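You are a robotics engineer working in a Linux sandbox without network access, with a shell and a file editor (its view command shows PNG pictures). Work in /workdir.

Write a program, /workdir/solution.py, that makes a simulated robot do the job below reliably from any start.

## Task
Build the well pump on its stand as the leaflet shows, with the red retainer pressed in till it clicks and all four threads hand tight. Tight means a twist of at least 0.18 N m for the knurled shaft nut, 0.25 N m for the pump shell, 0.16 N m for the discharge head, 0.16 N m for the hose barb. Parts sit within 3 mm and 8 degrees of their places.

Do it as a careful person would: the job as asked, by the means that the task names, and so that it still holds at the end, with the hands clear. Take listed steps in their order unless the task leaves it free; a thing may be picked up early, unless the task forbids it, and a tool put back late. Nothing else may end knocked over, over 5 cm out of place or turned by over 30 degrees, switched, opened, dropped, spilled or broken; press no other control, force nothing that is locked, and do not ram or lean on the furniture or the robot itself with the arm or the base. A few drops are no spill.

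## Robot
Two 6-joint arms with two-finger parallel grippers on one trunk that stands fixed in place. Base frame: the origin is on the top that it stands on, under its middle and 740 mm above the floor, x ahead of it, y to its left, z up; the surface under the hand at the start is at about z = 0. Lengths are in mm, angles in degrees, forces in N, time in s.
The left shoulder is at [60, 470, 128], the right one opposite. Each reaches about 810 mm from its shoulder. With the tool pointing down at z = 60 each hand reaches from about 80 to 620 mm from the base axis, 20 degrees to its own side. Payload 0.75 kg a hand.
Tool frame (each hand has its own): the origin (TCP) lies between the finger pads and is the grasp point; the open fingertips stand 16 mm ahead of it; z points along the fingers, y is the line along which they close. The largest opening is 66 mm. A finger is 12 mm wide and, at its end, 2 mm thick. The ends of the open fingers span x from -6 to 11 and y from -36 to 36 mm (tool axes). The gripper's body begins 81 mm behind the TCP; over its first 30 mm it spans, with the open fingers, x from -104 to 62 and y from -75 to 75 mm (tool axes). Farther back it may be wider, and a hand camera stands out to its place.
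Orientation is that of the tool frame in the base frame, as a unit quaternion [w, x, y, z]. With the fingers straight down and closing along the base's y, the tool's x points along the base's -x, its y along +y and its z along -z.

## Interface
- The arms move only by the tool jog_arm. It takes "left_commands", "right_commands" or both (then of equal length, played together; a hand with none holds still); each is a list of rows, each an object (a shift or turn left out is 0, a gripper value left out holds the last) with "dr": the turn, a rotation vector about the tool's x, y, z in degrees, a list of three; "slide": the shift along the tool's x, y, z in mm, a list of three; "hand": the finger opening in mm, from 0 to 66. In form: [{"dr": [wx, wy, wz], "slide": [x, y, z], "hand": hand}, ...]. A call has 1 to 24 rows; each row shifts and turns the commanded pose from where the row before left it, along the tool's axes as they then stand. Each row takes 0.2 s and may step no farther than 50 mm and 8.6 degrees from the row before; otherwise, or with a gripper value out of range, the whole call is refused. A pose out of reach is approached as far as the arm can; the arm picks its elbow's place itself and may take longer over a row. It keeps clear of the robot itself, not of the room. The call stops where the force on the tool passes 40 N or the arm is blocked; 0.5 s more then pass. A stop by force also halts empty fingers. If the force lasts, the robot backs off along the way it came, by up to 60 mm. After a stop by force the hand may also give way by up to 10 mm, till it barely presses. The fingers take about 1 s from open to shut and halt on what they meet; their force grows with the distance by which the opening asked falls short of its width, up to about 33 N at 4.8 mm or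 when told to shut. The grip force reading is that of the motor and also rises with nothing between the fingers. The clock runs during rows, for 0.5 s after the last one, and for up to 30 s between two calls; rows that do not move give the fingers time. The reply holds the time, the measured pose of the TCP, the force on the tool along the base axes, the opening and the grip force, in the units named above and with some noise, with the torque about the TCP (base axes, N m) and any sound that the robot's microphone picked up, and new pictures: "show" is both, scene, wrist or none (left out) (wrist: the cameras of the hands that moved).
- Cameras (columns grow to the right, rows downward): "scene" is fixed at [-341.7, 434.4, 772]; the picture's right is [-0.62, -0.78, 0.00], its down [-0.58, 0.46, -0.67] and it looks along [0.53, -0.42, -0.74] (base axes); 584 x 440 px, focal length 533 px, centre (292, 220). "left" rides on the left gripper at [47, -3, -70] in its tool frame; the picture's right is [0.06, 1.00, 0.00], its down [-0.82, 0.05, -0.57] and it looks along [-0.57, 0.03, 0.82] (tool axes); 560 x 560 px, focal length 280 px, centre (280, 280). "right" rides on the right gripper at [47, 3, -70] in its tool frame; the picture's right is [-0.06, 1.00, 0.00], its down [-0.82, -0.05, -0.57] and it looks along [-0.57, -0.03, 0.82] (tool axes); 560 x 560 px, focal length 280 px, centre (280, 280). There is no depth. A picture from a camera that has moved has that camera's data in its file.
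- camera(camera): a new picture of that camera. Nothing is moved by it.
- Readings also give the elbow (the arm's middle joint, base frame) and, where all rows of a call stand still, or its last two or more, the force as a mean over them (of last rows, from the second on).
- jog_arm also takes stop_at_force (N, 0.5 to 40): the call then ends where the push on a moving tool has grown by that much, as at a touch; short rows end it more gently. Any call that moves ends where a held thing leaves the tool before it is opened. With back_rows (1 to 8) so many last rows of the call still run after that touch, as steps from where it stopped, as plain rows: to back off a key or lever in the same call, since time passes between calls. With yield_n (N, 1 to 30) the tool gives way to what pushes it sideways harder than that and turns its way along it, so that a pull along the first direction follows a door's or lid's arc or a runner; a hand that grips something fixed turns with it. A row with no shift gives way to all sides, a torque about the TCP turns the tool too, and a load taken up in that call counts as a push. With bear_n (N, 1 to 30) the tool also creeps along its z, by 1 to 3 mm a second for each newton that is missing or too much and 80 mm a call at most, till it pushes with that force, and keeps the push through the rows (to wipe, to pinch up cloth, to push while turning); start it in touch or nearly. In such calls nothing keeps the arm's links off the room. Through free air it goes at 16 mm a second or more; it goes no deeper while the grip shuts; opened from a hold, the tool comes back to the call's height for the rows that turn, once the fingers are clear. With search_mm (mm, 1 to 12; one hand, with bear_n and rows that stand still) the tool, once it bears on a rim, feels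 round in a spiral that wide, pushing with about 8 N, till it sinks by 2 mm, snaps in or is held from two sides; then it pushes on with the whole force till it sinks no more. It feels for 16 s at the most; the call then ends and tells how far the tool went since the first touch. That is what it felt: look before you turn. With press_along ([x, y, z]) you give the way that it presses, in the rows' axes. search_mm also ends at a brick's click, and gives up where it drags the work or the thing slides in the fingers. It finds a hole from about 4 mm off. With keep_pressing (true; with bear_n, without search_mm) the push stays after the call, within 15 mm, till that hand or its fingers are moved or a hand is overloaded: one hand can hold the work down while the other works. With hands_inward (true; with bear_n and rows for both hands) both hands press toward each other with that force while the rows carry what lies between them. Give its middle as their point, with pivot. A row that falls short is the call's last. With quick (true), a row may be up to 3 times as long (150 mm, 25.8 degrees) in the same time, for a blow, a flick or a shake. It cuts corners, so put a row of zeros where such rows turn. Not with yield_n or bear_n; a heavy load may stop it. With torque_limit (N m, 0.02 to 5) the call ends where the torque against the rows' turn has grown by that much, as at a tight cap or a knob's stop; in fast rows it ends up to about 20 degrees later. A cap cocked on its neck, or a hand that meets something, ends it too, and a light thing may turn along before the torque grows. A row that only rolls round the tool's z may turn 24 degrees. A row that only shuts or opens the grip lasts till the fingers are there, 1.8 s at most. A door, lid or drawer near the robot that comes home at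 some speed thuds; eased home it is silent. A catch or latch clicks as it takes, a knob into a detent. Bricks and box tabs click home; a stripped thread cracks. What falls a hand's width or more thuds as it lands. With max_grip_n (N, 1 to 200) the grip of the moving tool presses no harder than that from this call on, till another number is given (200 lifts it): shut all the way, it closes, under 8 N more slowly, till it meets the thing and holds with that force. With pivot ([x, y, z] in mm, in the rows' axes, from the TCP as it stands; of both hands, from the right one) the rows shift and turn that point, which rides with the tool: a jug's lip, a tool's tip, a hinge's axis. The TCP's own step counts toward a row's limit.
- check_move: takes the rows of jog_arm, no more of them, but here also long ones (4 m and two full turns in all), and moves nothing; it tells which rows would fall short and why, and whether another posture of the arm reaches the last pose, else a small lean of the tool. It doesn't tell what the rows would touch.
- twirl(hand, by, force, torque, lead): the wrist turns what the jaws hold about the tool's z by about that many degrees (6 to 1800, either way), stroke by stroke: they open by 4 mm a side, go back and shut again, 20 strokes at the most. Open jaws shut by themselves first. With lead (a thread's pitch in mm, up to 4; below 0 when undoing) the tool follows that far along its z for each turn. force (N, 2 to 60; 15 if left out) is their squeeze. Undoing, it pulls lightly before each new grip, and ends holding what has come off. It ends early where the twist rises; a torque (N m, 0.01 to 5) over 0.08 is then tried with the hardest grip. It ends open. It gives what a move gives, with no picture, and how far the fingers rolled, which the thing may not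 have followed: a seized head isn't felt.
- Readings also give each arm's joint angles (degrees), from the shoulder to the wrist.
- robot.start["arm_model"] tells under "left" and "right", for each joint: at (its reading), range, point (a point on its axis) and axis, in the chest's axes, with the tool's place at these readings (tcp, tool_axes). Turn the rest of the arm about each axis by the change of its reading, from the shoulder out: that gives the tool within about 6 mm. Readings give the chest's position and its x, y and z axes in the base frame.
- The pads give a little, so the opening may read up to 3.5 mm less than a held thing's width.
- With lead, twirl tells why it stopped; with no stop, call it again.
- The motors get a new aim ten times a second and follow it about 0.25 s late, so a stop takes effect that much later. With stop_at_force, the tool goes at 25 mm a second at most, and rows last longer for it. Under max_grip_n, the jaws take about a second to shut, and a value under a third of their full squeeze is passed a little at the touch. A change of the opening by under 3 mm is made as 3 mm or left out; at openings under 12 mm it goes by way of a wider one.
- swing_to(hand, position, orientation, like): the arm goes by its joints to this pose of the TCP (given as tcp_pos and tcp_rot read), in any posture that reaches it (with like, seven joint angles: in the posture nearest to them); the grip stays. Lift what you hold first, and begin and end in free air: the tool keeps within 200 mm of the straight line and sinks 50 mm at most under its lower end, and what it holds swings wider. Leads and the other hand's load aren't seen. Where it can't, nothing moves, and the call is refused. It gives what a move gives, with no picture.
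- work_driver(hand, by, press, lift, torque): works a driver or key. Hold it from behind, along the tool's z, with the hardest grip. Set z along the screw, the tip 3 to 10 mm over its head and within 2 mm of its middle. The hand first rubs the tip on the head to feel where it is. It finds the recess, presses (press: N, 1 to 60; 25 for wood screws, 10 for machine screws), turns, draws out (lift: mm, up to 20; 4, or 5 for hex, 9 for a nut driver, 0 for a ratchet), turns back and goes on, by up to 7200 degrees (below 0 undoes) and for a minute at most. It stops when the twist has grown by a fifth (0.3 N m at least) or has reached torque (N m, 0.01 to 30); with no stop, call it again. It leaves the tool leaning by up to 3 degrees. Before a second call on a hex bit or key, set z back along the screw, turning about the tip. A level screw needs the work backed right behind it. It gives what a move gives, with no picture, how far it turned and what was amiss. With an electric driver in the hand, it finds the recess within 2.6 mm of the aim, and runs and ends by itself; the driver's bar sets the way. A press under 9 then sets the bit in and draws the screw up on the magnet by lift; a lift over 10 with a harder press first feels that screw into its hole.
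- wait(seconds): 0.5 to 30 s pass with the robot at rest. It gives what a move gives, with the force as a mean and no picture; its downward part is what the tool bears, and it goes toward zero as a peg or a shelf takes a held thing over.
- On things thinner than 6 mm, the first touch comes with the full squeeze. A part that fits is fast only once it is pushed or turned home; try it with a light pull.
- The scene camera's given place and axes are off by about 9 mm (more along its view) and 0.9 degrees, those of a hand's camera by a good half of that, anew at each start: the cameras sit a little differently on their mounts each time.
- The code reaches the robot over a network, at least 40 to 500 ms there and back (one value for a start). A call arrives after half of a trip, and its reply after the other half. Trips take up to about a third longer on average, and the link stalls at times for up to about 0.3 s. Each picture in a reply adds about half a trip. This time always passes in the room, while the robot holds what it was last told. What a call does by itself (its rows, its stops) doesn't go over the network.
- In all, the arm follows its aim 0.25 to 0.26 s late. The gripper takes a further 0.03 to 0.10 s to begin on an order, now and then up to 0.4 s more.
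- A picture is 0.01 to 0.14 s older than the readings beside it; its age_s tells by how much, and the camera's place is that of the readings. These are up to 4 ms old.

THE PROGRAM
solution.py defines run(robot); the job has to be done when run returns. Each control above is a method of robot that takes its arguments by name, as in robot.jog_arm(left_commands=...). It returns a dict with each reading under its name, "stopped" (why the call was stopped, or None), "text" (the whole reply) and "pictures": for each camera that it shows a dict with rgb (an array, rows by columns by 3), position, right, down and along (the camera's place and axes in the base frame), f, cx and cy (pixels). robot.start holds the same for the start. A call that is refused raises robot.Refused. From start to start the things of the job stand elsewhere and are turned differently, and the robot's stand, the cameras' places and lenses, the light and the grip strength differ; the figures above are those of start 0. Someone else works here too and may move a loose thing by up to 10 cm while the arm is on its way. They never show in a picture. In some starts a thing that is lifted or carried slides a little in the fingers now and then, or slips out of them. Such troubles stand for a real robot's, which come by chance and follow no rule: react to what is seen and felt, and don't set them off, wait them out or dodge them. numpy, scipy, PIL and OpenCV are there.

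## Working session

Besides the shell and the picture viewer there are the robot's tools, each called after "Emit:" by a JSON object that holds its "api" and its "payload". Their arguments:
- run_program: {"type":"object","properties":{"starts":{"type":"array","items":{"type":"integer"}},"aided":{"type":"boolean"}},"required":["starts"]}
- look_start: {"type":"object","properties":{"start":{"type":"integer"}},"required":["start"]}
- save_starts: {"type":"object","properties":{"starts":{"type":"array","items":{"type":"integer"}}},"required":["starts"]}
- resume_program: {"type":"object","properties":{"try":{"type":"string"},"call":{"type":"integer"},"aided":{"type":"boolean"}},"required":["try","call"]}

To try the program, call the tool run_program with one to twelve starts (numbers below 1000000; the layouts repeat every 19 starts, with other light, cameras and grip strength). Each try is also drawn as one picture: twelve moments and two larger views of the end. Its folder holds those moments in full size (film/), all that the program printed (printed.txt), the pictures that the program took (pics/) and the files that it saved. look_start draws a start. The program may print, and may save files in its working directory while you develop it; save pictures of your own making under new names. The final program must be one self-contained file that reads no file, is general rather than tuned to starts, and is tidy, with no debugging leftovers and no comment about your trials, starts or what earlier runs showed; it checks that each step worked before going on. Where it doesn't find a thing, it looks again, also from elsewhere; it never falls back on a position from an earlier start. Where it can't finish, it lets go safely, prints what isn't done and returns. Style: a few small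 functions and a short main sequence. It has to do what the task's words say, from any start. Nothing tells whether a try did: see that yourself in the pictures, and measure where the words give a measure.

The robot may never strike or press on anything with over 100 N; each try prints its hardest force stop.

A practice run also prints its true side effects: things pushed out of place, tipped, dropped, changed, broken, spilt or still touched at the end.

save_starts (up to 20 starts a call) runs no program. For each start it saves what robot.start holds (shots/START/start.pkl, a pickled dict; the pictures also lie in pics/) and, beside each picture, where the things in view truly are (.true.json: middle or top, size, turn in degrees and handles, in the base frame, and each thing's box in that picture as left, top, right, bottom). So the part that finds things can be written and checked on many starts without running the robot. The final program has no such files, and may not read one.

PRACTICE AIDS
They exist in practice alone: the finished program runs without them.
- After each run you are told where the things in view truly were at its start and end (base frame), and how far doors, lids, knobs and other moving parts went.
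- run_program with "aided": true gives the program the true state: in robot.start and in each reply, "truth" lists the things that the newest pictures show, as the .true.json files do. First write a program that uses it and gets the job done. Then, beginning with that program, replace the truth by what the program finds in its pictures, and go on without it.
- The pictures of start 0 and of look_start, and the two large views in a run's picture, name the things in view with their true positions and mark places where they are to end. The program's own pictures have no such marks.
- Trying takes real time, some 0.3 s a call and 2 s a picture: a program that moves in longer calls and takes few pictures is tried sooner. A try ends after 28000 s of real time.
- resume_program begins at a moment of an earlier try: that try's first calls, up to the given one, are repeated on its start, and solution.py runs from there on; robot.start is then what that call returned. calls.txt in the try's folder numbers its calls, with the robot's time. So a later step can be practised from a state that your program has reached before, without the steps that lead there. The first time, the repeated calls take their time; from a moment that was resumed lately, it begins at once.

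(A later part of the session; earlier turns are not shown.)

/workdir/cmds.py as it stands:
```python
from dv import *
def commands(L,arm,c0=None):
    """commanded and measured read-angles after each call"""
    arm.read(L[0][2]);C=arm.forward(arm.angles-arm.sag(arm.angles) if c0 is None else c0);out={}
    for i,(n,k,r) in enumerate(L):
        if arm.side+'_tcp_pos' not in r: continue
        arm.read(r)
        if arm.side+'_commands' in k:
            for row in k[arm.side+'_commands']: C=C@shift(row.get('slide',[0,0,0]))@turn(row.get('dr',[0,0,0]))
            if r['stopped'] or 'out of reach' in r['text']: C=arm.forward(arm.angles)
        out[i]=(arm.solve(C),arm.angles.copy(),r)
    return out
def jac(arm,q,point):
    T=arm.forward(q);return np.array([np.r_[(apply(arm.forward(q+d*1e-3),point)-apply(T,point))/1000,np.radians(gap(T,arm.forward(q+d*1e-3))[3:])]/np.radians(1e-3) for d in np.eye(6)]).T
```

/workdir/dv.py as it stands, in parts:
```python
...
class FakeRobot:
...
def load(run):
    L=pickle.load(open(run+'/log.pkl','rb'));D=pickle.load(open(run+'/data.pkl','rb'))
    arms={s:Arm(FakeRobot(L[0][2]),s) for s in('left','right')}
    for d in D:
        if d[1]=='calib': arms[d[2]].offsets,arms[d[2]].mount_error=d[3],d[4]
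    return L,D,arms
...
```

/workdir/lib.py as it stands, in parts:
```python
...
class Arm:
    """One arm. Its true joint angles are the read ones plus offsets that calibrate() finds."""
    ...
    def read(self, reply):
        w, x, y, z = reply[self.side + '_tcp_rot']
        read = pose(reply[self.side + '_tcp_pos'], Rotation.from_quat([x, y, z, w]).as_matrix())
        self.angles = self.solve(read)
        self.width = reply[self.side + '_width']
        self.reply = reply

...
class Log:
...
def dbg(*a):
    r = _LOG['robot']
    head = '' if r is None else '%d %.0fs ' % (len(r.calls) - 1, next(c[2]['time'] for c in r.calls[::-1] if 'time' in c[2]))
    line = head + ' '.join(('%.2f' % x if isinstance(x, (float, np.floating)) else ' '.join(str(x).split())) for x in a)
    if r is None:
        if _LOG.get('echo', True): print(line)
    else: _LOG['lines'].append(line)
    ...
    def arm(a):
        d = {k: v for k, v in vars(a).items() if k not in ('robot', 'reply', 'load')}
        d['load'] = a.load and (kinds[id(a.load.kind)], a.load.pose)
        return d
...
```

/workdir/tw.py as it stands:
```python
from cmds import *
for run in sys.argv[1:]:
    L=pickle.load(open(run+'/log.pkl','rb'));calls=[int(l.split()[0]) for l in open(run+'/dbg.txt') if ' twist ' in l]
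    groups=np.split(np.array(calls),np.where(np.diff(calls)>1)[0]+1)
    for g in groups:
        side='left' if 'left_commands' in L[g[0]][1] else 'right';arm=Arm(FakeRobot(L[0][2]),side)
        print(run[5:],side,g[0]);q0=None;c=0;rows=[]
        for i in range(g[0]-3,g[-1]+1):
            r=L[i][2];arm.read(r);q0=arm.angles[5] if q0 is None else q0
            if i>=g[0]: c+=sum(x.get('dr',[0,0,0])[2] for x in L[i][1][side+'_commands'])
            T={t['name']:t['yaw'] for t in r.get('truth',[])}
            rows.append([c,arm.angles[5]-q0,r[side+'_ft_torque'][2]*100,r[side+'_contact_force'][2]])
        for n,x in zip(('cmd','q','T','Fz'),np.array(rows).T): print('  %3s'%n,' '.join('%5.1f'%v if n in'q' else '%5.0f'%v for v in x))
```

```bash
cd /workdir && python tw.py runs/039_start* 2>&1 | cut -c1-260
```

```text
039_start26 right 438
  cmd     0     0     0     3     6     9    12    15    18    21    24    27    30    33    36    39    42    45    48
    q   0.0  -0.0   0.0   2.6   5.6   8.6  11.6  14.4  17.7  20.5  23.4  26.5  29.3  32.0  35.0  38.0  40.9  43.7  46.5
    T    -7    -8    -6     9    10    11    15    19    18    23    23    26    21    31    36    36    39    45    52
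   Fz     1     1    -0     2    -0    -3    -1    -2     0    -1    -0    -3     0     2     4     2     3     2     3
039_start26 right 532
  cmd     0     0     0     2     3     4     6     8     9    10    12    14    15    16    18    20    21    22    24
    q   0.0   0.3   0.4   1.6   3.2   4.5   5.7   7.0   8.3   9.6  11.3  13.0  14.9  16.4  18.1  19.2  20.8  21.5  22.6
    T    -1     3     7     4    11    22    25    33    47    53    52    43    32    13    12    11    12    57    77
   Fz     0     2     1     2     0     2     1     4     2     0     2     1     0     3     0    -0    -2    -1     4
039_start26 right 593
  cmd     0     0     0     2     3     4     6     8     9
    q   0.0  -0.0  -0.0   0.9   2.5   3.5   5.0   6.8   8.2
    T    -1   -16   -11    24    22    31    34    37    38
   Fz    -1    -0    -0     0    -0    -0    -0    -0     0
039_start26 right 707
  cmd     0     0     0     2     3     4     6     8
    q   0.0   0.1   0.2   1.6   2.7   3.9   5.6   6.3
    T    -1   -13    -9     3    33    34    41    59
   Fz     1     2     2     1     4    -1    -1    -2
039_start27 right 559
  cmd     0     0     0     3     6     9    12    15    18    21    24    27    30    33    36    39
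    q   0.0   0.0   0.0   2.8   5.9   9.0  12.3  14.9  17.6  20.5  23.5  26.2  29.2  32.0  34.8  37.8
    T     1    -4    -2    12    12     2    -5     5    26    27    34    31    39    39    52    55
   Fz     1     6     1    -1     2    -3     1     0    -4    -0    -2    -0    -1    -4     2     2
039_start27 right 678
  cmd     0     0     0     2     3     4     6     8     9    10    12    14    15    16    18    20    21
    q   0.0   0.1   0.1   1.3   2.9   3.8   5.1   6.8   8.4   9.8  11.5  13.0  14.5  15.5  16.8  17.7  19.2
    T     1     4    -4     8    15    13    20    32    32    29    19    10    27    49    56    68    81
   Fz    -1     0     2     5    -0     0    -2    -2    -2     3     2    -1     2     3    -3    -3    -3
039_start27 right 746
  cmd     0     0     0     2     3     4     6     8     9    10    12    14    15    16    18    20    21    22
    q   0.0  -0.0   0.1   1.1   2.5   3.9   5.4   6.7   8.1   9.6  11.2  12.5  14.2  15.5  16.9  18.6  19.9  21.4
    T     6     5     1    16    14    19    21    17    23    26    31    29    29    33    35    34    38    37
   Fz     1     2     5     5     6     5     5     4     5     7     8     8     7     9     7     9     6     4
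039_start27 right 859
  cmd     0     0     0     2     3     4     6     8     9    10    12    14    15    16    18    20    21    22
    q   0.0   0.0   0.0   0.5   1.9   3.5   5.0   6.5   7.9   9.3  11.1  12.7  14.4  15.9  17.4  18.9  19.5  20.4
    T     4    -5    -3    35    35    35    34    34    36    35    27    29    23     8     6    19    58    97
   Fz     1     4     2     1     1     3     4     4     4     4     6     5     1     5    -2     3    -4    -2
039_start28 left 430
  cmd     0     0     0     3     6     9    12    15    18    21    24
    q   0.0  -0.1  -0.1   2.2   5.4   8.4  11.5  14.7  17.3  19.6  22.2
    T    -6    -8    -1    14    13     7     4    -5    13    45    60
   Fz     1     3     6     6     8     7     6     8     8     7     6
039_start28 right 500
  cmd     0     0     0     2     3     4     6     8     9
    q   0.0   0.0  -0.3   0.3   1.7   3.1   4.2   5.4   7.1
    T     5     0    -7     8    15    20    25    62    60
   Fz     1     0     2     6     6     4     8     4     4
039_start28 right 563
  cmd     0     0     0     2     3     4     6     8     9    10    12    14    15    16    18    20    21
    q   0.0   0.0  -0.1   0.0   1.3   2.7   4.2   5.8   7.3   9.0  10.3  11.7  13.1  14.7  16.1  17.5  18.7
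    T     0    -1   -22    12    24    22    26    25    28    31    32    35    32    35    36    37    55
   Fz     1     0    -3    -0    -3     0    -1     1     0     0     0     1     3     1    -3    -4    -4
039_start28 right 682
  cmd     0     0     0     2     3     4     6     8     9    10    12    14    15    16    18    20    21    22    24
    q   0.0  -0.4  -0.4   0.3   2.0   3.6   4.8   6.0   7.3   8.9  10.4  11.9  13.6  14.9  16.4  17.8  19.6  20.9  21.8
    T    -7    -5   -20     5     4     9    15    31    30    35    37    34    33    38    36    36    37    32    71
   Fz    -0     0     8     6     8     9     3     1     5     4     5     6     5     4     8     7     7     7     8
039_start29 right 591
  cmd     0     0     0     3     6     9    12    15    18    21    24    27    30    33
    q   0.0  -0.1  -0.1   2.1   5.4   8.6  11.7  14.8  17.2  20.1  23.2  25.9  29.0  31.6
    T    -4    -2    -5    15    15     8     1    -5    21    30    32    34    42    42
   Fz     0     4     8     8     2     4     2     7     2     3     1     2     6     2
039_start29 right 680
  cmd     0     0     0     2     3     4
    q   0.0   0.1   0.1   0.2   1.2   2.8
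    T     3     5     0    54    64    69
   Fz     1     0     1     1     2     2
039_start29 right 742
  cmd     0     0     0     2     3     4     6     8     9    10    12    14
    q   0.0  -0.0  -0.0   0.2   1.4   3.1   4.7   6.4   7.5   9.3   9.7  11.2
    T     4     6    -9    31    30    33    33    35    36    31    77    83
   Fz     1     1     3     3    -2    -2    -6    -4    -2    -2    -2    -1
039_start29 right 851
  cmd     0     0     0     2     3
    q   0.0  -0.1  -0.1   0.0   1.2
    T    -4   -11    -5    54    74
   Fz     2     4     7     9     4
039_start31 right 478
  cmd     0     0     0     3     6     9    12    15    18    21    24    27    30    33    36    39    42    45    48
    q   0.0   0.1   0.1   2.7   5.8   8.6  11.5  14.7  17.6  20.8  24.0  26.6  29.2  32.4  35.4  37.9  41.2  44.3  47.0
    T    -4    -5    -1    16    21    24    18    19    12    11    -3     6    27    23    29    32    33    38    42
   Fz     0     7     3     4     2     3     5     2    -2     5     5    -1     0     2     6    -0     2    -1     2
039_start31 right 600
  cmd     0     0     0     2     3     4     6     8     9    10    12    14
    q   0.0   0.1   0.1   1.2   2.5   3.9   5.2   6.7   7.9   9.4  10.4  11.5
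    T     2     6     4    11     5     9    20    27    33    46    63    83
   Fz    -2     0     2     1     1     0     1    -1     2     3    -0     0
039_start31 right 660
  cmd     0     0     0     2     3     4     6     8     9    10    12    14    15
    q   0.0   0.1  -0.7  -0.6   0.4   2.2   3.4   4.9   6.5   8.1   9.7  10.4  11.8
    T     3     0   -31    32    33    24    30    35    34    35    33    62    73
   Fz     1     9     8     9    10     8     4     4     4     4    10     4     2
039_start31 right 774
  cmd     0     0     0     2     3     4     6     8     9    10    12    14    15    16    18    20    21    22    24
    q   0.0  -0.0  -0.1  -0.0   1.4   2.8   4.6   5.8   7.2   9.1  10.3  11.9  13.6  15.4  16.7  18.0  19.2  20.6  22.6
    T    -5    -6   -11     9    27    26    23    29    31    32    22    22    16     7     7    19    38    34    35
   Fz    -1     0     7     3     4     6     7     7     7     7     7     6     4     4     4     2     3     6     6
039_start32 right 430
  cmd     0     0     0     3     6     9    12    15    18    21    24    27    30    33    36    39    42    45    48
    q   0.0  -0.1  -0.1   1.9   4.7   7.8  10.8  14.0  16.8  20.1  23.3  26.0  28.6  31.8  34.5  37.4  40.4  43.1  46.4
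    T     3     3   -11    17    20    19    18    14     8     2    -7    19    25    27    32    37    37    44    51
   Fz    -2    -1    -1     0     1    -0     1     0     0     0     0     1    -1     1     0     0    -0     0     0
039_start32 right 661
  cmd     0     0     0     2     3     4     6     8     9    10    12    14    15    16    18    20    21    22
    q   0.0   0.3   0.3   0.5   2.0   3.6   5.4   6.8   8.6  10.0  11.7  13.4  14.8  16.2  17.7  18.5  19.5  21.5
    T     2     8     6    56    61    56    51    44    35    41    33    14    16    15    18    48    91    82
   Fz    -1     2     8     8     4     5     2     7     4     4     5     2     6     2     8     1     4     4
039_start32 right 731
  cmd     0     0     0     2     3     4     6     8     9    10    12    14    15    16    18    20    21    22
    q   0.0   0.4   0.2   0.2   1.8   3.3   4.8   6.2   7.6   9.3  10.5  12.2  13.5  15.0  16.4  18.0  18.5  19.7
    T     2    -2   -15    20    24    24    21    27    28    32    31    34    32    35    37    35    85   114
   Fz    -1    -1    -1     1    -1    -1     0    -1     1     0     2     0    -0     0     1    -0    -0     0
039_start32 right 845
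  cmd     0     0     0     2     3     4     6     8     9
    q   0.0  -0.1  -0.9  -0.5   0.7   2.0   3.5   5.1   6.5
    T    -2    -5   -33    15    36    36    36    37    38
   Fz     1     1     4     0     0    -0    -0    -3    -3
```

```bash
cd /workdir && cat > tw2.py <<'E'
"""tw2.py RUN...: truth yaw of stand and parts through the tighten steps"""
from cmds import *
names={'nut':'nut','shell':'shell','head':'head','barb':'barb'}
for run in sys.argv[1:]:
    L=pickle.load(open(run+'/log.pkl','rb'));calls=[int(l.split()[0]) for l in open(run+'/dbg.txt') if ' twist ' in l]
    groups=np.split(np.array(calls),np.where(np.diff(calls)>1)[0]+1)
    for g,name in zip(groups,names):
        side='left' if 'left_commands' in L[g[0]][1] else 'right';arm=Arm(FakeRobot(L[0][2]),side)
        print(run[5:],name,side,g[0]);q0=None;c=0;rows=[]
        for i in range(g[0]-3,g[-1]+4):
            r=L[i][2];arm.read(r);q0=arm.angles[5] if q0 is None else q0
            T=r.get('truth',[]);f=lambda n:next((t['yaw'] for t in T if n in t['name']),np.nan)
            rows.append([arm.angles[5]-q0,r[side+'_ft_torque'][2]*100,f('pump stand'),f(name),f('shell'),arm.width])
        rows=np.array(rows,float)
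        for n,x in zip(('q','T','stand',name,'shell','w'),rows.T): print('  %5s'%n,' '.join('%5.1f'%v if n in'qw' else '%5.0f'%v for v in x))
E
python tw2.py runs/039_start31 runs/039_start32 | cut -c1-200; python - <<'E'
import pickle
L=pickle.load(open('/workdir/runs/039_start31/log.pkl','rb'))
for t in L[780][2]['truth']: print(t)
print(L[780][2]['text'])
E
```

```text
039_start31 nut right 478
      q   0.0   0.1   0.1   2.7   5.8   8.6  11.5  14.7  17.6  20.8  24.0  26.6  29.2  32.4  35.4  37.9  41.2  44.3  47.0  47.2  47.2  47.2
      T    -4    -5    -1    16    21    24    18    19    12    11    -3     6    27    23    29    32    33    38    42     9     2     2
  stand    97    97    97    97    97    97    97    97    97    97    97    97    97    97    97    97    97    97    97    97    97    97
    nut   -17   -17   -17   -19   -22   -25   -26   -26   -26   -26   -26   -26   -27   -30   -33   -35   -38   -40   -43   -43   -43   -43
  shell  -177  -177  -177  -177  -177  -177  -177  -177  -177  -177  -177  -177  -177  -177  -177  -177  -177  -177  -177  -177  -177  -177
      w  42.3  26.9  26.9  26.9  26.9  26.9  26.9  26.6  26.2  26.2  25.5  25.2  24.8  24.8  24.8  24.8  24.8  25.2  25.2  25.2  42.0  42.0
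039_start31 shell right 600
      q   0.0   0.1   0.1   1.2   2.5   3.9   5.2   6.7   7.9   9.4  10.4  11.5  11.7  11.5  11.7
      T     2     6     4    11     5     9    20    27    33    46    63    83     7     1     1
  stand    97    97    97    97    97    97    97    97    97    97    97    97    97    97    97
  shell  -135  -135  -135  -137  -138  -139  -141  -142  -143  -145  -146  -147  -147  -147  -147
  shell  -135  -135  -135  -137  -138  -139  -141  -142  -143  -145  -146  -147  -147  -147  -147
      w  65.8  54.6  54.6  54.6  54.6  54.6  54.6  54.6  54.6  54.6  54.6  54.6  54.6  65.5  65.5
039_start31 head right 660
      q   0.0   0.1  -0.7  -0.6   0.4   2.2   3.4   4.9   6.5   8.1   9.7  10.4  11.8  11.2  10.4  10.3
      T     3     0   -31    32    33    24    30    35    34    35    33    62    73   -36    -8    -1
  stand    96    96    96    96    96    96    96    96    96    96    96    96    96    96    96    96
   head   -81   -81   -80   -80   -81   -83   -84   -85   -87   -88   -90   -91   -92   -91   -91   -91
  shell  -149  -149  -149  -149  -149  -149  -149  -149  -149  -149  -149  -150  -151  -151  -151  -151
      w  65.8  53.5  53.5  53.5  53.5  53.5  53.5  53.5  53.5  53.5  53.5  53.5  53.5  53.5  66.1  66.1
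039_start31 barb right 774
      q   0.0  -0.0  -0.1  -0.0   1.4   2.8   4.6   5.8   7.2   9.1  10.3  11.9  13.6  15.4  16.7  18.0  19.2  20.6  22.6  22.5  22.5  22.0
      T    -5    -6   -11     9    27    26    23    29    31    32    22    22    16     7     7    19    38    34    35    -3    -3    -2
  stand    96    96    96    96    96    96    96    96    96    96    96    96    96    96    96    96    96    96    96    96    96    96
   barb   nan   nan   nan   nan   nan   nan   nan   nan   nan   nan   nan   nan   nan   nan   nan   nan   nan   nan   nan   nan   nan   nan
  shell  -151  -151  -151  -151  -151  -151  -151  -151  -151  -151  -151  -151  -151  -151  -151  -151  -151  -152  -152  -152  -152  -152
      w  64.4  50.0  50.0  50.0  50.0  50.0  50.0  50.0  50.0  50.0  50.0  49.7  49.3  48.6  48.3  47.9  47.9  47.9  47.9  47.9  65.1  65.1
039_start32 nut right 430
      q   0.0  -0.1  -0.1   1.9   4.7   7.8  10.8  14.0  16.8  20.1  23.3  26.0  28.6  31.8  34.5  37.4  40.4  43.1  46.4  46.4  46.0  46.1
      T     3     3   -11    17    20    19    18    14     8     2    -7    19    25    27    32    37    37    44    51    -7    -8    -1
  stand   -92   -92   -92   -92   -92   -92   -92   -92   -92   -92   -92   -92   -92   -92   -92   -92   -92   -92   -92   -92   -92   -92
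    nut   121   121   121   119   117   115   115   115   115   115   115   114   112   109   107   104   102    99    97    96    96    96
  shell   -90   -90   -90   -90   -90   -90   -90   -90   -90   -90   -90   -90   -90   -90   -90   -90   -90   -90   -90   -90   -90   -90
      w  42.5  26.8  26.8  26.8  26.8  26.8  26.6  26.5  26.3  25.7  25.2  25.0  25.0  25.0  25.0  25.0  25.0  25.0  25.0  25.0  42.1  42.1
039_start32 shell right 661
      q   0.0   0.3   0.3   0.5   2.0   3.6   5.4   6.8   8.6  10.0  11.7  13.4  14.8  16.2  17.7  18.5  19.5  21.5  21.5  21.5  21.5
      T     2     8     6    56    61    56    51    44    35    41    33    14    16    15    18    48    91    82     3    -3    -1
  stand   -93   -93   -93   -93   -93   -93   -93   -93   -93   -93   -93   -93   -93   -93   -93   -93   -93   -93   -93   -93   -93
  shell    -5    -5    -5    -5    -5    -5    -5    -5    -5    -5    -5    -5    -5    -5    -5    -5    -5    -6    -6    -6    -6
  shell    -5    -5    -5    -5    -5    -5    -5    -5    -5    -5    -5    -5    -5    -5    -5    -5    -5    -6    -6    -6    -6
      w  66.1  55.6  55.6  55.6  55.6  55.6  55.6  55.6  55.4  55.4  55.3  54.7  54.4  54.2  53.8  53.8  53.8  54.2  54.2  66.1  66.1
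039_start32 head right 731
      q   0.0   0.4   0.2   0.2   1.8   3.3   4.8   6.2   7.6   9.3  10.5  12.2  13.5  15.0  16.4  18.0  18.5  19.7  19.6  19.2  18.9
      T     2    -2   -15    20    24    24    21    27    28    32    31    34    32    35    37    35    85   114    -9    -3    -2
  stand   -93   -93   -93   -93   -93   -93   -93   -93   -93   -93   -93   -93   -93   -93   -93   -93   -93   -93   -93   -93   -93
   head   nan   nan   nan   nan   nan   nan   nan   nan   nan   nan   nan   nan   nan   nan   nan   nan   nan   nan   nan   nan   nan
  shell    -6    -6    -6    -6    -6    -6    -6    -6    -6    -6    -6    -6    -6    -6    -6    -6    -6    -7    -7    -7    -7
      w  66.1  54.0  54.0  54.0  54.0  53.8  53.8  53.8  53.8  53.8  53.8  53.8  53.8  53.8  53.8  53.8  53.8  54.0  54.0  66.1  66.1
039_start32 barb right 845
      q   0.0  -0.1  -0.9  -0.5   0.7   2.0   3.5   5.1   6.5   5.8   5.3   4.6
      T    -2    -5   -33    15    36    36    36    37    38   -36    -7    -6
  stand   -93   -93   -93   -93   -93   -93   -93   -93   -93   -93   -93   -93
   barb   nan   nan   nan   nan   nan   nan   nan   nan   nan   nan   nan   nan
  shell    -7    -7    -7    -7    -7    -7    -7    -7    -7    -7    -7    -7
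      w  64.6  48.2  48.2  48.2  48.2  48.2  48.2  48.2  48.2  48.2  65.2  65.2
{'name': 'pump stand', 'centre': [183.0, -22.0, 93.0], 'size': [120.0, 120.0, 186.0], 'yaw': 96.0, 'tilt': 0, 'foot_top_z': [0.0, 186.0]}
{'name': 'impeller', 'centre': [183.0, -22.0, 130.0], 'size': [39.0, 40.0, 20.0], 'yaw': 34.0, 'tilt': 0, 'foot_top_z': [120.0, 140.0]}
{'name': 'diffuser', 'centre': [183.0, -22.0, 128.0], 'size': [49.0, 49.0, 22.0], 'yaw': 86.0, 'tilt': 0, 'foot_top_z': [117.0, 140.0]}
{'name': 'impeller', 'centre': [183.0, -22.0, 90.0], 'size': [39.0, 40.0, 20.0], 'yaw': 153.0, 'tilt': 0, 'foot_top_z': [80.0, 100.0]}
{'name': 'diffuser', 'centre': [183.0, -22.0, 108.0], 'size': [49.0, 49.0, 22.0], 'yaw': 146.0, 'tilt': 0, 'foot_top_z': [97.0, 120.0]}
{'name': 'impeller', 'centre': [183.0, -22.0, 70.0], 'size': [39.0, 40.0, 20.0], 'yaw': -85.0, 'tilt': 0, 'foot_top_z': [60.0, 80.0]}
{'name': 'diffuser', 'centre': [183.0, -22.0, 68.0], 'size': [49.0, 49.0, 22.0], 'yaw': -14.0, 'tilt': 0, 'foot_top_z': [57.0, 80.0]}
{'name': 'impeller', 'centre': [183.0, -22.0, 150.0], 'size': [39.0, 40.0, 20.0], 'yaw': 95.0, 'tilt': 0, 'foot_top_z': [140.0, 160.0]}
{'name': 'diffuser', 'centre': [182.0, -22.0, 148.0], 'size': [49.0, 49.0, 22.0], 'yaw': 34.0, 'tilt': 0, 'foot_top_z': [137.0, 160.0]}
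{'name': 'impeller', 'centre': [183.0, -22.0, 110.0], 'size': [39.0, 40.0, 20.0], 'yaw': -84.0, 'tilt': 0, 'foot_top_z': [100.0, 120.0]}
{'name': 'diffuser', 'centre': [183.0, -22.0, 88.0], 'size': [49.0, 49.0, 22.0], 'yaw': -175.0, 'tilt': 0, 'foot_top_z': [77.0, 100.0]}
{'name': 'inlet screen', 'centre': [183.0, -22.0, 31.0], 'size': [56.0, 56.0, 26.0], 'yaw': 141.0, 'tilt': 0, 'foot_top_z': [18.0, 44.0]}
{'name': 'bearing sleeve', 'centre': [183.0, -22.0, 166.0], 'size': [19.0, 19.0, 12.0], 'yaw': 89.0, 'tilt': 0, 'foot_top_z': [160.0, 172.0]}
{'name': 'knurled shaft nut', 'centre': [183.0, -22.0, 178.0], 'size': [28.0, 28.0, 12.0], 'yaw': -43.0, 'tilt': 0, 'foot_top_z': [172.0, 184.0]}
{'name': 'pump shell', 'centre': [183.0, -22.0, 122.0], 'size': [56.0, 56.0, 156.0], 'yaw': -151.0, 'tilt': 0, 'foot_top_z': [44.0, 200.0]}
{'name': 'discharge head', 'centre': [183.0, -22.0, 211.0], 'size': [56.0, 56.0, 42.0], 'yaw': -91.0, 'tilt': 0, 'foot_top_z': [190.0, 232.0]}
time: 1656.8
left_tcp_pos: [197.0, 270.2, 248.4]
left_tcp_rot: [-0.02, 0.241, 0.97, 0.008]
left_contact_force: [-0.2, 0.5, -0.4]
left_mean force: [-0.02, 0.0, -0.28]
left_ft_torque: [0.02, 0.03, 0.03]
left_width: 66.1
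left_grip_force: 0.0
left_joint angles: [54.9, -20.4, 0.0, 106.9, 0.9, 95.9, 27.0]
left_elbow: [32.0, 509.9, 430.0]
right_tcp_pos: [177.2, -15.0, 247.5]
right_tcp_rot: [-0.011, 0.798, -0.601, -0.026]
right_contact_force: [1.8, 2.0, 7.3]
right_mean force: [1.01, 1.68, 6.51]
right_ft_torque: [-0.04, -0.06, 0.32]
right_width: 50.0
right_grip_force: 32.0
right_joint angles: [74.6, 22.3, 0.0, 55.3, 2.3, 100.1, -31.1]
right_elbow: [105.1, -307.1, 382.9]
right joints allow a turn about the tool's z of: [200.0, -140.0]
chest position: [-0.0, 0.0, 128.1]
chest axes: [[1.0, 0.0, 0.0], [0.0, 1.0, 0.0], [0.0, 0.0, 1.0]]
```

```bash
cd /workdir && python ep.py runs/039_start29 screen 30 100 | cut -c1-220
```

```text
30 T(6 -3 z200 t1) load [0.34 0.04 -0.27 0.06 -0.12 -0.08] 0.60 54.9; stand [-0.11 -0.62 -0.11] 0.75; fitting 8.1 270 18 [54.0 42.9 84.9 57.0 72.9 -125.0]
31 T(4 -4 z195 t1) trim [1.4 -0.2 -0.0]
32 T(5 -4 z194 t1) trim [0.4 -0.2 1.4]
33 T(5 -6 z185 t1) press [0.1 -1.9 182.8] F0.3 Fz 0.5
34 T(5 -5 z178 t1) press [-0.5 -0.3 175.9] F1.4 Fz 0.6
35 T(6 -4 z171 t1) press [-0.3 0.2 168.2] F2.2 Fz 0.7
36 T(6 -5 z161 t1) press [-0.1 -0.8 158.4] F1.7 Fz 0.6
37 T(6 -6 z152 t1) press [0.2 -1.1 149.3] F1.7 Fz 0.6
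38 T(6 -6 z143 t1) press [0.4 -0.9 140.7] F1.9 Fz 0.6
39 T(6 -6 z133 t1) press [0.3 -1.6 131.1] F1.6 Fz 1.0
40 T(6 -6 z125 t1) press [0.5 -1.1 122.2] F1.6 Fz 1.1
41 T(6 -6 z116 t1) press [0.7 -1.3 113.8] F2.0 Fz 0.8
42 T(6 -6 z106 t1) press [0.8 -1.1 103.8] F1.4 Fz 0.8
43 T(5 -6 z96 t1) press [-0.2 -1.9 94.1] F1.0 Fz 0.5
44 T(5 -6 z87 t1) press [-0.4 -1.2 85.3] F1.0 Fz 0.5
45 T(6 -5 z79 t1) press [-0.1 0.0 76.7] F1.3 Fz 0.6
46 T(6 -5 z73 t1) press [-0.2 0.1 70.9] F2.4 Fz 1.1
47 T(6 -6 z71 t1) press [-0.1 -0.8 68.4] F2.0 Fz 0.7
48 T(6 -5 z68 t1) trim [0.3 0.1 -0.7]
49 T(7 -4 z61 t1) press [-0.0 1.0 59.2] F1.5 Fz 0.8
50 T(7 -4 z58 t3) press [-0.1 0.8 55.9] F5.0 Fz 5.5
51 T(4 -3 z51 t14) press [-2.1 0.4 48.5] F4.5 Fz 4.3
52 T(3 -2 z49 t15) press [-3.7 0.8 46.4] F7.7 Fz 9.1
53  press [-3.8 0.9 46.3] F9.0 Fz 11.4; CAUGHT 46.3 18
55 T(4 -4 z56 t14) back 7.4 [0.11, 0.08, -2.8]
56  load [-0.66 0.19 -1.0 0.16 -12.1 -0.38] 0.58 54.9; stand [-2.2 1.6 -2.4] 0.50
57 T(0 0 z50 t2) press [-0.7 0.3 48.7] F1.8 Fz -1.3
58 T(0 -1 z41 t1) press [-0.3 -0.2 39.7] F1.8 Fz 0.7
59 T(0 -1 z32 t1) press [-0.4 -0.3 30.6] F1.7 Fz 1.1
60 T(0 -1 z24 t1) press [-0.5 -0.2 22.9] F2.5 Fz 1.5
61 T(0 0 z22 t1) press [-1.3 1.0 20.6] F6.7 Fz 11.0
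62  press [-1.4 1.1 20.6] F9.0 Fz 15.4; CAUGHT 20.6 18
64 T(0 0 z31 t0) back 9.0 [0.55, -0.29, -3.1]
65  load [0.15 0.63 -1.5 -0.07 -0.36 0.05] 0.64 54.9; stand [-0.07 0.06 0.21] 0.49
66 T(1 0 z30 t0) trim [0.4 -0.2 -1.1]
67 T(0 0 z23 t0) press [-1.0 -0.2 22.4] F1.1 Fz 4.6
68 T(0 0 z22 t0) press [-1.3 -0.0 22.1] F6.5 Fz 14.9
69  press [-1.3 -0.0 22.0] F8.9 Fz 18.5; CAUGHT 22.0 18
71 T(0 0 z28 t1) back 5.2 [1.2, -0.43, -2.7]
72  load [-0.64 -0.22 -2.5 0.13 -2.0 -0.12] 0.39 54.9; stand [0.47 -0.27 0.03] 0.53
73 T(1 0 z25 t3) trim [-2.7 0.5 0.0]
74 T(0 -1 z27 t2) trim [-2.0 0.8 -1.2]
75 T(0 0 z26 t3) trim [-2.2 0.5 -0.5]
76 T(0 0 z26 t2) trim [-2.0 0.6 -0.5]
78 T(0 0 z24 t2) press [2.0 0.6 26.2] F4.2 Fz 11.1
79  press [1.9 0.7 26.1] F8.9 Fz 16.4; CAUGHT 26.1 18
81 T(0 -1 z31 t2) back 7.1 [2.4, 0.0, -3.2]
82  load [1.1 0.11 2.2 -0.32 2.1 0.29] 0.58 54.9; stand [0.13 0.02 0.05] 0.51
83 T(0 0 z28 t0) trim [0.1 1.0 0.0]
84 T(0 0 z27 t0) trim [-0.2 0.8 2.0]
85 T(0 0 z26 t0) trim [-0.1 0.8 2.2]
86  trim [-0.1 0.8 2.3]
88 T(0 0 z23 t0) press [0.3 -0.5 22.1] F3.4 Fz 8.2
89 T(0 0 z22 t0) press [0.0 -0.4 21.9] F8.9 Fz 18.1; CAUGHT 21.9 18
91 T(0 0 z27 t1) back 5.2 [1.5, -2.5, -3.9]
92  load [-0.44 0.21 -1.6 0.12 -1.8 -0.1] 0.39 54.9; stand [0.07 -0.15 0.04] 0.50
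93 T(1 0 z27 t2) trim [-1.0 -1.1 -0.0]
94 T(0 -1 z27 t3) trim [-0.6 0.0 0.3]
95 T(1 0 z24 t2) press [0.1 1.4 25.0] F3.7 Fz 9.1
96 T(0 0 z24 t1) press [-0.1 1.4 24.9] F8.9 Fz 18.1; CAUGHT 24.9 18
98 T(0 0 z30 t1) back 6.9 [2.2, -0.71, -3.4]
99  load [0.16 -0.15 1.4 0.05 0.29 -0.04] 0.57 54.9; stand [-0.23 0.06 -0.05] 0.54
100 T(0 0 z28 t1) trim [1.2 1.1 0.0]
```

```bash
cd /workdir && python ep.py runs/039_start32 shell 452 520 | cut -c1-220
```

```text
452 T(84 -235 z8 t0) trim [-0.8 1.3 -1.0]
453  trim [0.8 -0.3 -1.8]
455  gripped 54.7 [-0.63 -1.5 -0.09 0.19 0.22 -0.08]
456 T(80 -238 z50 t1) fitting 1.4 210 50 [79.6 21.7 73.1 -0.34 75.1 1.1]
457 T(0 -2 z198 t0) load [0.45 -0.59 -0.2 -0.01 -0.02 0.] 0.66 54.7; fitting 1.4 210 50 [79.7 21.8 72.9 -0.36 75.2 1.2]
458 T(-1 1 z189 t1) press [0.7 1.9 189.2] F-0.2 Fz 0.2
459 T(0 1 z178 t0) press [0.4 2.1 177.9] F-1.5 Fz -0.1
460 T(0 1 z170 t0) press [0.3 1.9 170.1] F0.7 Fz -0.9
461 T(0 1 z168 t0) press [1.0 1.7 167.7] F-0.1 Fz -1.2
462 T(0 1 z161 t0) trim [-0.2 -1.8 0.2]
463 T(0 -2 z161 t0) trim [0.4 1.9 0.2]
464 T(1 2 z161 t1) trim [-1.6 -2.9 -0.6]
465 T(-2 -3 z161 t1) trim [2.5 3.6 0.3]
466 T(1 1 z161 t0) 
467 T(0 0 z157 t1) press [1.0 2.1 157.0] F3.0 Fz 2.6
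468 T(-1 2 z156 t1) press [2.6 7.3 155.7] F8.0 Fz 10.8
469  press [2.3 7.0 155.5] F8.9 Fz 12.2; CAUGHT 155.5 50
470 T(-2 2 z157 t1) 
471 T(1 -3 z164 t2) back 7.5 [-0.83, -4.8, -7.3]
472  load [5.0 -1.4 0.22 0.56 2.7 -0.12] 0.56 54.2
473 T(-1 1 z165 t1) trim [0.8 -1.1 -0.0]
474 T(0 -1 z165 t0) trim [-0.1 0.5 -0.1]
475 T(0 0 z157 t1) press [0.9 0.8 155.6] F0.7 Fz -0.2
476 T(0 -1 z157 t1) press [2.6 3.0 155.2] F6.2 Fz 5.0
477 T(0 0 z157 t1) press [2.4 4.1 155.2] F9.0 Fz 11.1; CAUGHT 155.2 50
478 T(0 1 z157 t1) 
479 T(-1 -3 z163 t2) back 5.8 [-1.5, -4.5, -6.8]
480  load [5.2 -1.2 -3.2 0.6 2.1 -0.12] 0.65 54.0
481 T(1 0 z161 t1) trim [1.1 -1.0 -0.0]
482 T(1 -1 z161 t0) trim [0.5 0.4 0.3]
483 T(3 -1 z157 t1) press [1.9 -0.8 157.2] F3.2 Fz 1.5
484 T(2 2 z157 t0) press [4.6 4.1 156.7] F8.4 Fz 10.4; CAUGHT 156.7 50
485 T(3 1 z157 t0) 
486 T(1 -3 z167 t1) back 9.3 [-0.84, -4.7, -7.0]
487  load [4.8 0.16 0.13 -0.12 2.5 0.07] 0.57 53.8
488 T(-1 -1 z166 t1) trim [-1.0 0.8 0.0]
489 T(-3 -2 z165 t1) trim [1.7 0.8 0.2]
490 T(0 -1 z166 t1) trim [-1.9 0.1 -0.1]
491 T(-2 -1 z166 t1) trim [1.4 -0.0 -0.1]
492 T(-1 0 z165 t1) 
493 T(-2 -1 z157 t1) press [-0.6 1.2 155.3] F0.5 Fz -1.1
494  press [1.0 2.4 155.1] F5.7 Fz 3.7
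495 T(-2 0 z157 t1) press [1.4 3.2 154.8] F8.8 Fz 8.9; CAUGHT 154.8 50
496 T(-2 -1 z157 t0) 
497 T(-2 -3 z165 t1) back 8.6 [-0.67, -4.2, -7.1]
498  load [2.8 -0.35 -0.87 0.21 1.4 -0.04] 0.59 53.8
499 T(-1 1 z165 t1) trim [1.4 -0.7 -0.0]
500 T(0 -1 z166 t1) trim [0.6 1.0 -0.5]
501 T(2 0 z166 t1) trim [-2.3 0.1 -0.6]
502 T(-2 0 z166 t1) trim [1.7 0.5 -0.5]
503 T(1 0 z166 t1) 
504 T(0 0 z158 t1) press [0.1 0.3 156.0] F0.4 Fz -1.3
505 T(-1 0 z157 t1) press [0.3 1.2 155.3] F5.2 Fz 3.0
506 T(0 1 z157 t0) press [2.3 3.9 154.8] F8.7 Fz 8.1; CAUGHT 154.8 50
507 T(-1 1 z157 t0) 
508 T(-1 -3 z165 t2) back 7.7 [-0.51, -3.2, -5.5]
509  load [4.0 -0.34 -3.2 0.1 1.6 -0.] 0.67 53.8
510 T(-2 -1 z162 t1) trim [2.4 -0.6 -0.0]
511 T(0 -4 z162 t0) trim [0.4 1.9 0.5]
512 T(-1 -4 z162 t0) trim [0.4 2.0 0.4]
513 T(0 -4 z162 t0) trim [-0.3 2.2 0.2]
515 T(0 -2 z157 t0) press [0.2 0.5 156.8] F2.2 Fz 0.2
516 T(0 -3 z157 t1) press [0.3 0.3 156.3] F7.1 Fz 5.0; CAUGHT 156.3 50
517 T(0 -5 z158 t1) 
518 T(0 -2 z168 t0) back 9.3 [-0.83, -4.2, -6.8]
519  load [0.11 -0.2 -0.26 0.06 -0.13 -0.03] 0.68 53.8
520 T(1 0 z164 t0) trim [0.8 1.6 0.0]
```

```bash
cd /workdir && python ep.py runs/039_start31 nut 372 425 | cut -c1-220; grep -n "CUT" runs/039_start31/dbg.txt | grep -v torque | cut -c1-400
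```

```text
372 T(-146 145 z8 t0) trim [-0.4 0.4 0.0]
373  press [0.6 -0.0 184.9] F0.8 Fz 3.1
374  press [-0.1 -0.0 176.2] F0.9 Fz 1.3
375  press [-0.3 -0.1 166.1] F0.3 Fz 2.6
376  press [-0.4 -0.2 161.3] F2.7 Fz 3.0
377  press [-0.2 -0.2 161.2] F6.8 Fz 8.8
378  press [0.2 -0.2 160.7] F8.7 Fz 14.5
381  released bearing sleeve [-0.46 -0.18 0.78 -0.75 0.75 0.02] 0.67; stand [-0.2 -0.17 -0.] 0.47; ===== s12 shaft nut; fetch 3.6; pick left shaft nut [40.5 123.9 8.9] 1.4 pitch 0.00
382  look shaft nut [0.35 0.21 -0.17 -2.1 -2.6 0.09] 0.61
383  look shaft nut [-0.27 0.16 -0.52 4.0 3.5 0.] 0.68; trim [0.8 -0.1 1.2]
384 T(-147 144 z8 t0) gripped 26.2 [1.4 -0.7 1.4 4.0 3.6 -0.18]
385 T(-147 143 z53 t0) fitting 1.8 330 179 [-76.2 39.7 44.6 0.39 90.4 7.9]
386 T(-1 -3 z195 t1) load [-1.6 -0.72 1.9 0.31 -1.5 -0.05] 0.63 26.2; stand [-0.25 0.04 0.12] 0.48; fitting 1.7 320 179 [-76.1 40.7 42.5 0.21 92.9 17.9]
387 T(0 1 z193 t1) trim [0.1 -0.9 -0.0]
388 T(0 -1 z194 t1) trim [-0.4 1.0 -0.3]
389 T(1 -1 z194 t1) trim [-0.7 0.8 -0.0]
390 T(0 2 z193 t1) trim [0.2 -1.7 0.2]
391 T(1 -2 z193 t1) 
392 T(0 3 z186 t1) press [-1.5 2.7 185.6] F1.1 Fz 2.1
393 T(0 3 z185 t9) press [-2.0 2.8 183.6] F5.0 Fz 12.3
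394 T(0 3 z185 t10) press [-2.1 3.0 183.4] F8.9 Fz 16.4; CAUGHT 183.4 179
396 T(-1 4 z190 t9) back 5.4 [-1.4, 4.6, -2.5]
397  load [-0.77 0.2 -2.8 -2.1 -13.4 -0.58] 0.57 24.8; stand [0.09 0.2 0.] 0.46
398 T(-1 9 z187 t5) trim [0.3 -9.7 2.2]
399 T(-2 5 z187 t4) trim [1.8 -5.8 2.3]
400 T(-1 4 z187 t4) trim [0.8 -5.0 2.5]
401  trim [0.8 -4.6 2.7]
403 T(0 0 z179 t0) press [-1.5 0.9 179.9] F1.0 Fz 0.9
404 T(0 0 z181 t0) press [-1.1 0.9 181.5] F6.3 Fz -0.4
405 T(0 0 z179 t0) press [-0.9 0.5 179.9] F8.0 Fz 5.0
406 T(0 0 z179 t1) press [-0.5 0.2 180.1] F9.1 Fz 8.8
407 T(0 0 z179 t0) 
409  CUT left ['left hand out of reach, approached as far as the arm can: row 1 (row ; TROUBLE the left arm was held up
421  stand [0.09 0.03 0.1] 0.50; on axis [0.02 -0.39 179.1] 1.5 0.70
423  on thread [0.03 -1.5 178.9] 1.8 0.65
425  trim [-1.8 -0.8 -0.7]
463:409 888s CUT left ['left hand out of reach, approached as far as the arm can: row 1 (row 1: joint 5 at its end (1 is at the shoulder); short by 4.0 mm and 1.0 degrees)']
```

```bash
cd /workdir && python ep.py runs/039_start28 impeller 140 172 | cut -c1-220; grep -n "CUT" runs/039_start28/dbg.txt | grep -v torque | cut -c1-400; python ep.py runs/039_start27 screen 22 130 | cut -c1-200
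```

```text
140 T(-1 0 z175 t1) press [0.3 0.6 174.8] F0.7 Fz 1.1
141 T(0 0 z167 t1) press [-0.0 0.1 167.7] F0.6 Fz 1.2
142 T(-1 -1 z163 t1) trim [0.7 1.3 0.0]
143 T(1 1 z161 t1) trim [-1.0 -1.2 2.3]
144 T(0 0 z160 t1) trim [-0.0 0.5 2.8]
145 T(-2 1 z163 t0) trim [1.5 -1.2 0.5]
146 T(0 -1 z167 t1) 
147 T(-1 0 z158 t1) press [-0.0 0.3 158.4] F0.1 Fz 1.2
148 T(0 0 z153 t1) press [-0.2 0.1 153.0] F1.7 Fz 6.6
149 T(0 0 z151 t2) press [-0.3 -0.0 150.6] F4.7 Fz 13.0
150 T(0 0 z149 t2) press [-0.3 0.1 149.7] F8.5 Fz 14.8
151 T(0 0 z147 t1) press [-0.4 -0.1 147.7] F11.7 Fz 20.4
152 T(0 0 z146 t1) press [-0.5 -0.2 146.1] F15.1 Fz 22.7
153 T(0 0 z138 t0) press [-0.5 -0.2 138.1] F15.6 Fz 20.4
154 T(0 0 z130 t1) press [-0.4 -0.4 129.6] F15.8 Fz 22.0
155 T(0 0 z120 t1) press [-0.5 -0.3 120.0] F15.6 Fz 21.0
156 T(0 0 z110 t1) press [-0.2 -0.4 110.5] F15.3 Fz 21.0
157 T(0 0 z101 t1) press [-0.2 -0.5 101.4] F15.3 Fz 21.7
158 T(0 0 z93 t1) press [-0.1 -0.6 92.8] F15.5 Fz 22.0
159 T(0 0 z84 t1) press [-0.2 -0.6 84.3] F15.7 Fz 21.3
160 T(0 0 z80 t0) press [-0.5 -0.5 80.0] F18.0 Fz 32.3
161  CUT left ['stopped in row 5 (left hand): the force on the tool passed its limit ; press [-0.6 -0.3 79.8] F20.8 Fz 37.5
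164  released impeller [0.06 -0.12 0.6 -0.15 -0.3 -0.12] 0.56; stand [0.17 -0.24 0.14] 0.47; ===== s4 diffuser; fetch 8.4; pick left diffuser [173.8 213.2 8.5] 0.00 pitch 38.0
165  look diffuser [0.39 1.4 -0.22 0.3 -0.77 0.02] 0.66
166  look diffuser [-0.17 -0.14 0.17 -0.34 0.67 -0.01] 0.56; trim [-0.4 -0.2 0.7]
167  gripped 47.2 [0.05 -1.1 1.2 -0.43 0.47 -0.02]
168  fitting 4.7 90 77 [-77.5 20.6 102.1 9.2 18.9 -11.7]
170  load [-0.63 0.42 1.0 -0.11 -0.05 0.09] 0.60 47.2; stand [0.04 -0.53 0.28] 0.55; fitting 4.7 80 77 [-74.0 20.6 102.0 -16.0 19.8 22.4]
171  press [1.2 -1.1 188.3] F-0.0 Fz 1.4
172  press [0.4 -0.5 180.4] F0.2 Fz 1.1
182:161 381s CUT left ['stopped in row 5 (left hand): the force on the tool passed its limit at 42 N (the readings are from after the stop); the commanded pose is now the measured one']
22 T(-110 -190 z8 t0) fingers 0.75; calib left [0. 0.03 -0.05 -2.5 -0.56 1.8 1.7 3.4 -3.3 -0.03 -0.22 0.2] 2495 1081; trunk [-4.2 -2.6 -0.78] 0.48; stand [176.8 -29.6 -0.51] 86.8 0.59; found diffuser 
24  look inlet screen [0.14 -1.1 -0.28 0.11 -0.44 0.] 0.66
25  look inlet screen [0.01 -0.07 -0.01 0. 0.07 -0.] 0.51; trim [-1.2 0.7 0.2]
26 T(-110 -191 z8 t0) gripped 53.2 [-1.1 0.61 0.39 0.21 0.18 -0.18]
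27 T(-111 -190 z55 t0) fitting 16.1 70 33 [57.0 52.6 63.4 43.5 94.5 -128.4]
28 T(-101 -143 z224 t62) 
29 T(-1 -1 z193 t1) load [-0.99 -0.88 2.5 -0.01 1.7 -0.01] 0.66 53.2; stand [-0.43 1.7 -0.34] 0.63; fitting 8.1 40 18 [53.5 41.4 89.0 59.5 69.1 -125.7]
30 T(-3 -1 z199 t1) load [-0.01 0.7 -0.68 -0.05 0.01 0.08] 0.60 53.2; stand [0.2 0.14 0.03] 0.66; fitting 8.6 40 18 [53.6 41.5 88.8 59.5 69.1 -125.8]
31 T(-2 0 z198 t2) press [0.3 1.0 198.2] F0.1 Fz 0.1
32 T(-3 0 z192 t2) trim [1.4 0.7 -0.0]
33 T(-2 1 z191 t2) trim [0.4 -0.2 1.0]
34 T(-1 1 z182 t2) press [0.2 -0.2 181.9] F-0.4 Fz 0.6
35 T(-2 0 z173 t2) press [0.4 0.6 173.0] F0.1 Fz 0.7
36 T(-1 1 z163 t2) press [0.9 -0.3 163.6] F-0.2 Fz 0.8
37 T(-2 1 z154 t2) press [0.8 0.1 154.2] F-0.2 Fz 0.6
38 T(-1 1 z144 t2) press [0.3 -0.4 144.0] F-0.6 Fz 1.0
39 T(0 2 z134 t2) press [0.8 -1.6 134.7] F-0.2 Fz 0.7
40 T(-1 1 z126 t2) press [0.4 -0.6 126.3] F0.3 Fz 0.7
41 T(-2 2 z116 t2) press [1.7 -0.6 116.9] F0.1 Fz 0.5
42 T(-2 1 z106 t2) press [0.6 -0.2 107.2] F-0.3 Fz 0.8
43 T(-2 1 z98 t2) press [1.1 -0.1 98.1] F-0.0 Fz 0.6
44 T(-2 1 z88 t2) press [0.7 0.6 89.2] F0.0 Fz 1.0
45 T(-2 1 z80 t2) press [1.3 0.5 81.0] F0.5 Fz 0.6
46 T(-3 1 z70 t2) press [0.9 1.0 71.0] F-0.1 Fz 1.2
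47 T(-2 0 z66 t2) press [0.7 0.9 66.3] F-1.6 Fz 0.6
48 T(-2 1 z63 t2) trim [0.5 -0.9 0.0]
49 T(-1 1 z62 t2) trim [0.1 -0.9 0.5]
50  trim [0.1 -0.8 0.6]
51 T(-2 -1 z56 t1) trim [1.7 0.8 1.5]
52 T(-1 1 z57 t2) 
53 T(-1 1 z55 t1) press [1.3 -0.3 60.6] F4.0 Fz 9.8
54 T(-1 0 z42 t4) press [-0.2 0.5 47.1] F1.1 Fz 0.2
55 T(0 0 z32 t4) press [-0.2 -0.1 37.4] F0.6 Fz 1.9
56 T(0 0 z24 t3) press [-0.2 -0.3 29.8] F1.5 Fz 3.7
57 T(0 0 z19 t3) press [0.1 -0.3 24.9] F4.0 Fz 7.8
58 T(0 0 z18 t0) press [-0.1 -0.4 23.2] F8.0 Fz 16.2
59  press [-0.0 -0.5 23.2] F9.0 Fz 17.4; CAUGHT 23.2 18
60 T(-1 0 z18 t0) 
61 T(-1 0 z23 t1) back 5.4 [1.1, -0.05, -2.8]
62 T(-1 0 z24 t1) load [-2.7 0.51 2.5 0.14 2.0 -0.21] 0.56 53.4; stand [-0.46 0.29 -0.06] 0.31; TROUBLE the stand is not where it was
64 T(0 0 z30 t1) back 6.0 [-2.0, -2.5, 0.11]
65 T(1 -2 z191 t1) set down [285.4 -439.4 27.9] 90.0
66 T(197 -289 z293 t52) 
67 T(118 -406 z61 t88) load [4.8 2.5 7.0 0.16 8.9 -0.11] 0.41 53.4
68 T(131 -410 z51 t80) 
69 T(128 -407 z46 t79) press [-20.7 -5.6 -0.3] F0.9 Fz -1.0
70 T(128 -409 z42 t80) press [-16.1 -5.7 -1.1] F1.4 Fz 0.4
71 T(127 -410 z38 t80) press [-11.8 -4.5 -2.3] F1.0 Fz 0.3
72 T(128 -409 z34 t80) press [-8.6 -3.1 -0.5] F2.8 Fz -0.1
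73 T(127 -409 z30 t80) press [-5.5 -1.5 -1.7] F2.7 Fz 0.9
74 T(129 -409 z28 t79) press [-2.5 -0.9 0.6] F3.7 Fz -0.4
75 T(128 -409 z24 t79) press [0.6 0.2 -1.0] F3.2 Fz 0.8
76 T(129 -409 z20 t80) press [4.2 2.1 0.0] F1.7 Fz -0.4
77 T(127 -409 z17 t80) press [6.9 3.4 -1.4] F2.3 Fz 0.3
79 T(130 -403 z15 t90) 
80 T(128 -396 z15 t90) released inlet screen [2.9 10.2 9.5 -0.01 0.05 -0.48] 0.78
92  stand [0.27 -1.7 0.27] 0.54; pick right inlet screen [285.6 -429.2 29.4] 89.7 pitch 60.0
93  look inlet screen [0.99 0.69 -0.47 -0.08 0.31 -0.51] 0.71
94  look inlet screen [-0.13 -0.17 -0.52 -0.18 0.68 -0.01] 0.65; trim [0.6 -0.4 -1.7]
95  trim [0.5 0.7 -0.7]
96  gripped 54.5 [0.92 0.82 0.2 0.02 0.59 -0.13]
97 T(127 -396 z60 t90) 
98  load [0.36 0.33 1.2 -0.1 0.19 0.18] 0.78 54.5; set down [285.4 -439.4 27.9] 90.0
99 T(128 -407 z59 t89) load [-0.45 0.31 -0.3 -0.03 -0.62 0.07] 0.74 54.5
100 T(125 -407 z40 t90) 
101 T(127 -407 z35 t90) press [-18.5 -6.1 -0.1] F-0.6 Fz 0.6
102 T(127 -407 z31 t90) press [-14.9 -4.8 0.5] F2.1 Fz 0.7
103 T(127 -407 z26 t90) press [-10.6 -3.5 0.4] F1.0 Fz 0.7
104 T(127 -407 z22 t90) press [-6.8 -2.6 0.1] F2.0 Fz 0.8
105 T(127 -407 z18 t90) press [-3.0 -0.7 -0.0] F1.6 Fz 0.7
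106 T(127 -407 z15 t90) press [0.2 0.5 -0.1] F3.0 Fz 4.5
107 T(127 -406 z14 t90) press [1.6 1.8 -0.0] F6.3 Fz 9.4
108  press [1.8 2.0 -0.0] F9.2 Fz 14.0
110 T(127 -406 z15 t90) 
111  released inlet screen [-0.07 -0.65 3.2 -0.14 0.49 -0.35] 0.60; pick right inlet screen [285.1 -438.8 28.7] 90.6 pitch 50.0
112  look inlet screen [-0.02 0.44 -0.2 -0.08 0.3 -0.11] 0.64
113  look inlet screen [0.08 -0.16 -0.47 0.05 -0.17 0.05] 0.58; trim [-0.8 -0.7 -0.5]
114 T(126 -405 z14 t90) gripped 53.4 [-0.42 -0.67 -0.04 0.13 -0.08 0.44]
115 T(128 -404 z60 t90) 
116  load [-0.31 -0.06 1.8 0.43 0.7 -0.51] 0.57 53.4; set down [298.0 -436.0 -0.5] 0.00
117 T(125 -410 z40 t2) load [1.4 1.2 1.9 -0.84 -1.1 0.97] 0.66 53.2
118 T(128 -408 z23 t1) 
119 T(128 -408 z18 t1) press [0.2 0.3 18.8] F-0.1 Fz 0.6
120 T(127 -407 z13 t1) press [0.7 1.5 14.2] F0.8 Fz 0.9
121 T(129 -408 z9 t1) press [0.7 -0.1 10.5] F2.5 Fz 0.5
122 T(129 -409 z5 t1) press [0.7 -1.3 6.7] F2.1 Fz 0.4
123 T(129 -409 z1 t1) press [0.1 -0.3 2.7] F1.9 Fz 1.4
124 T(129 -409 z0 t0) press [0.6 -0.5 1.1] F6.2 Fz 8.4
125 T(129 -408 z0 t0) press [1.2 -0.7 1.0] F9.2 Fz 14.1
126 T(130 -408 z0 t0) 
128  released inlet screen [0.35 -0.69 0.61 -0.93 0.26 0.] 0.58; fetch 21.6; pick right inlet screen [299.6 -436.1 1.1] 0.75 pitch 52.0
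129  look inlet screen [-0.86 0.01 0.36 1.7 0.39 -0.01] 0.56
130  look inlet screen [0.59 -1. 0.66 -0.19 -0.44 -0.] 0.59; trim [-0.7 -1.8 1.2]
```

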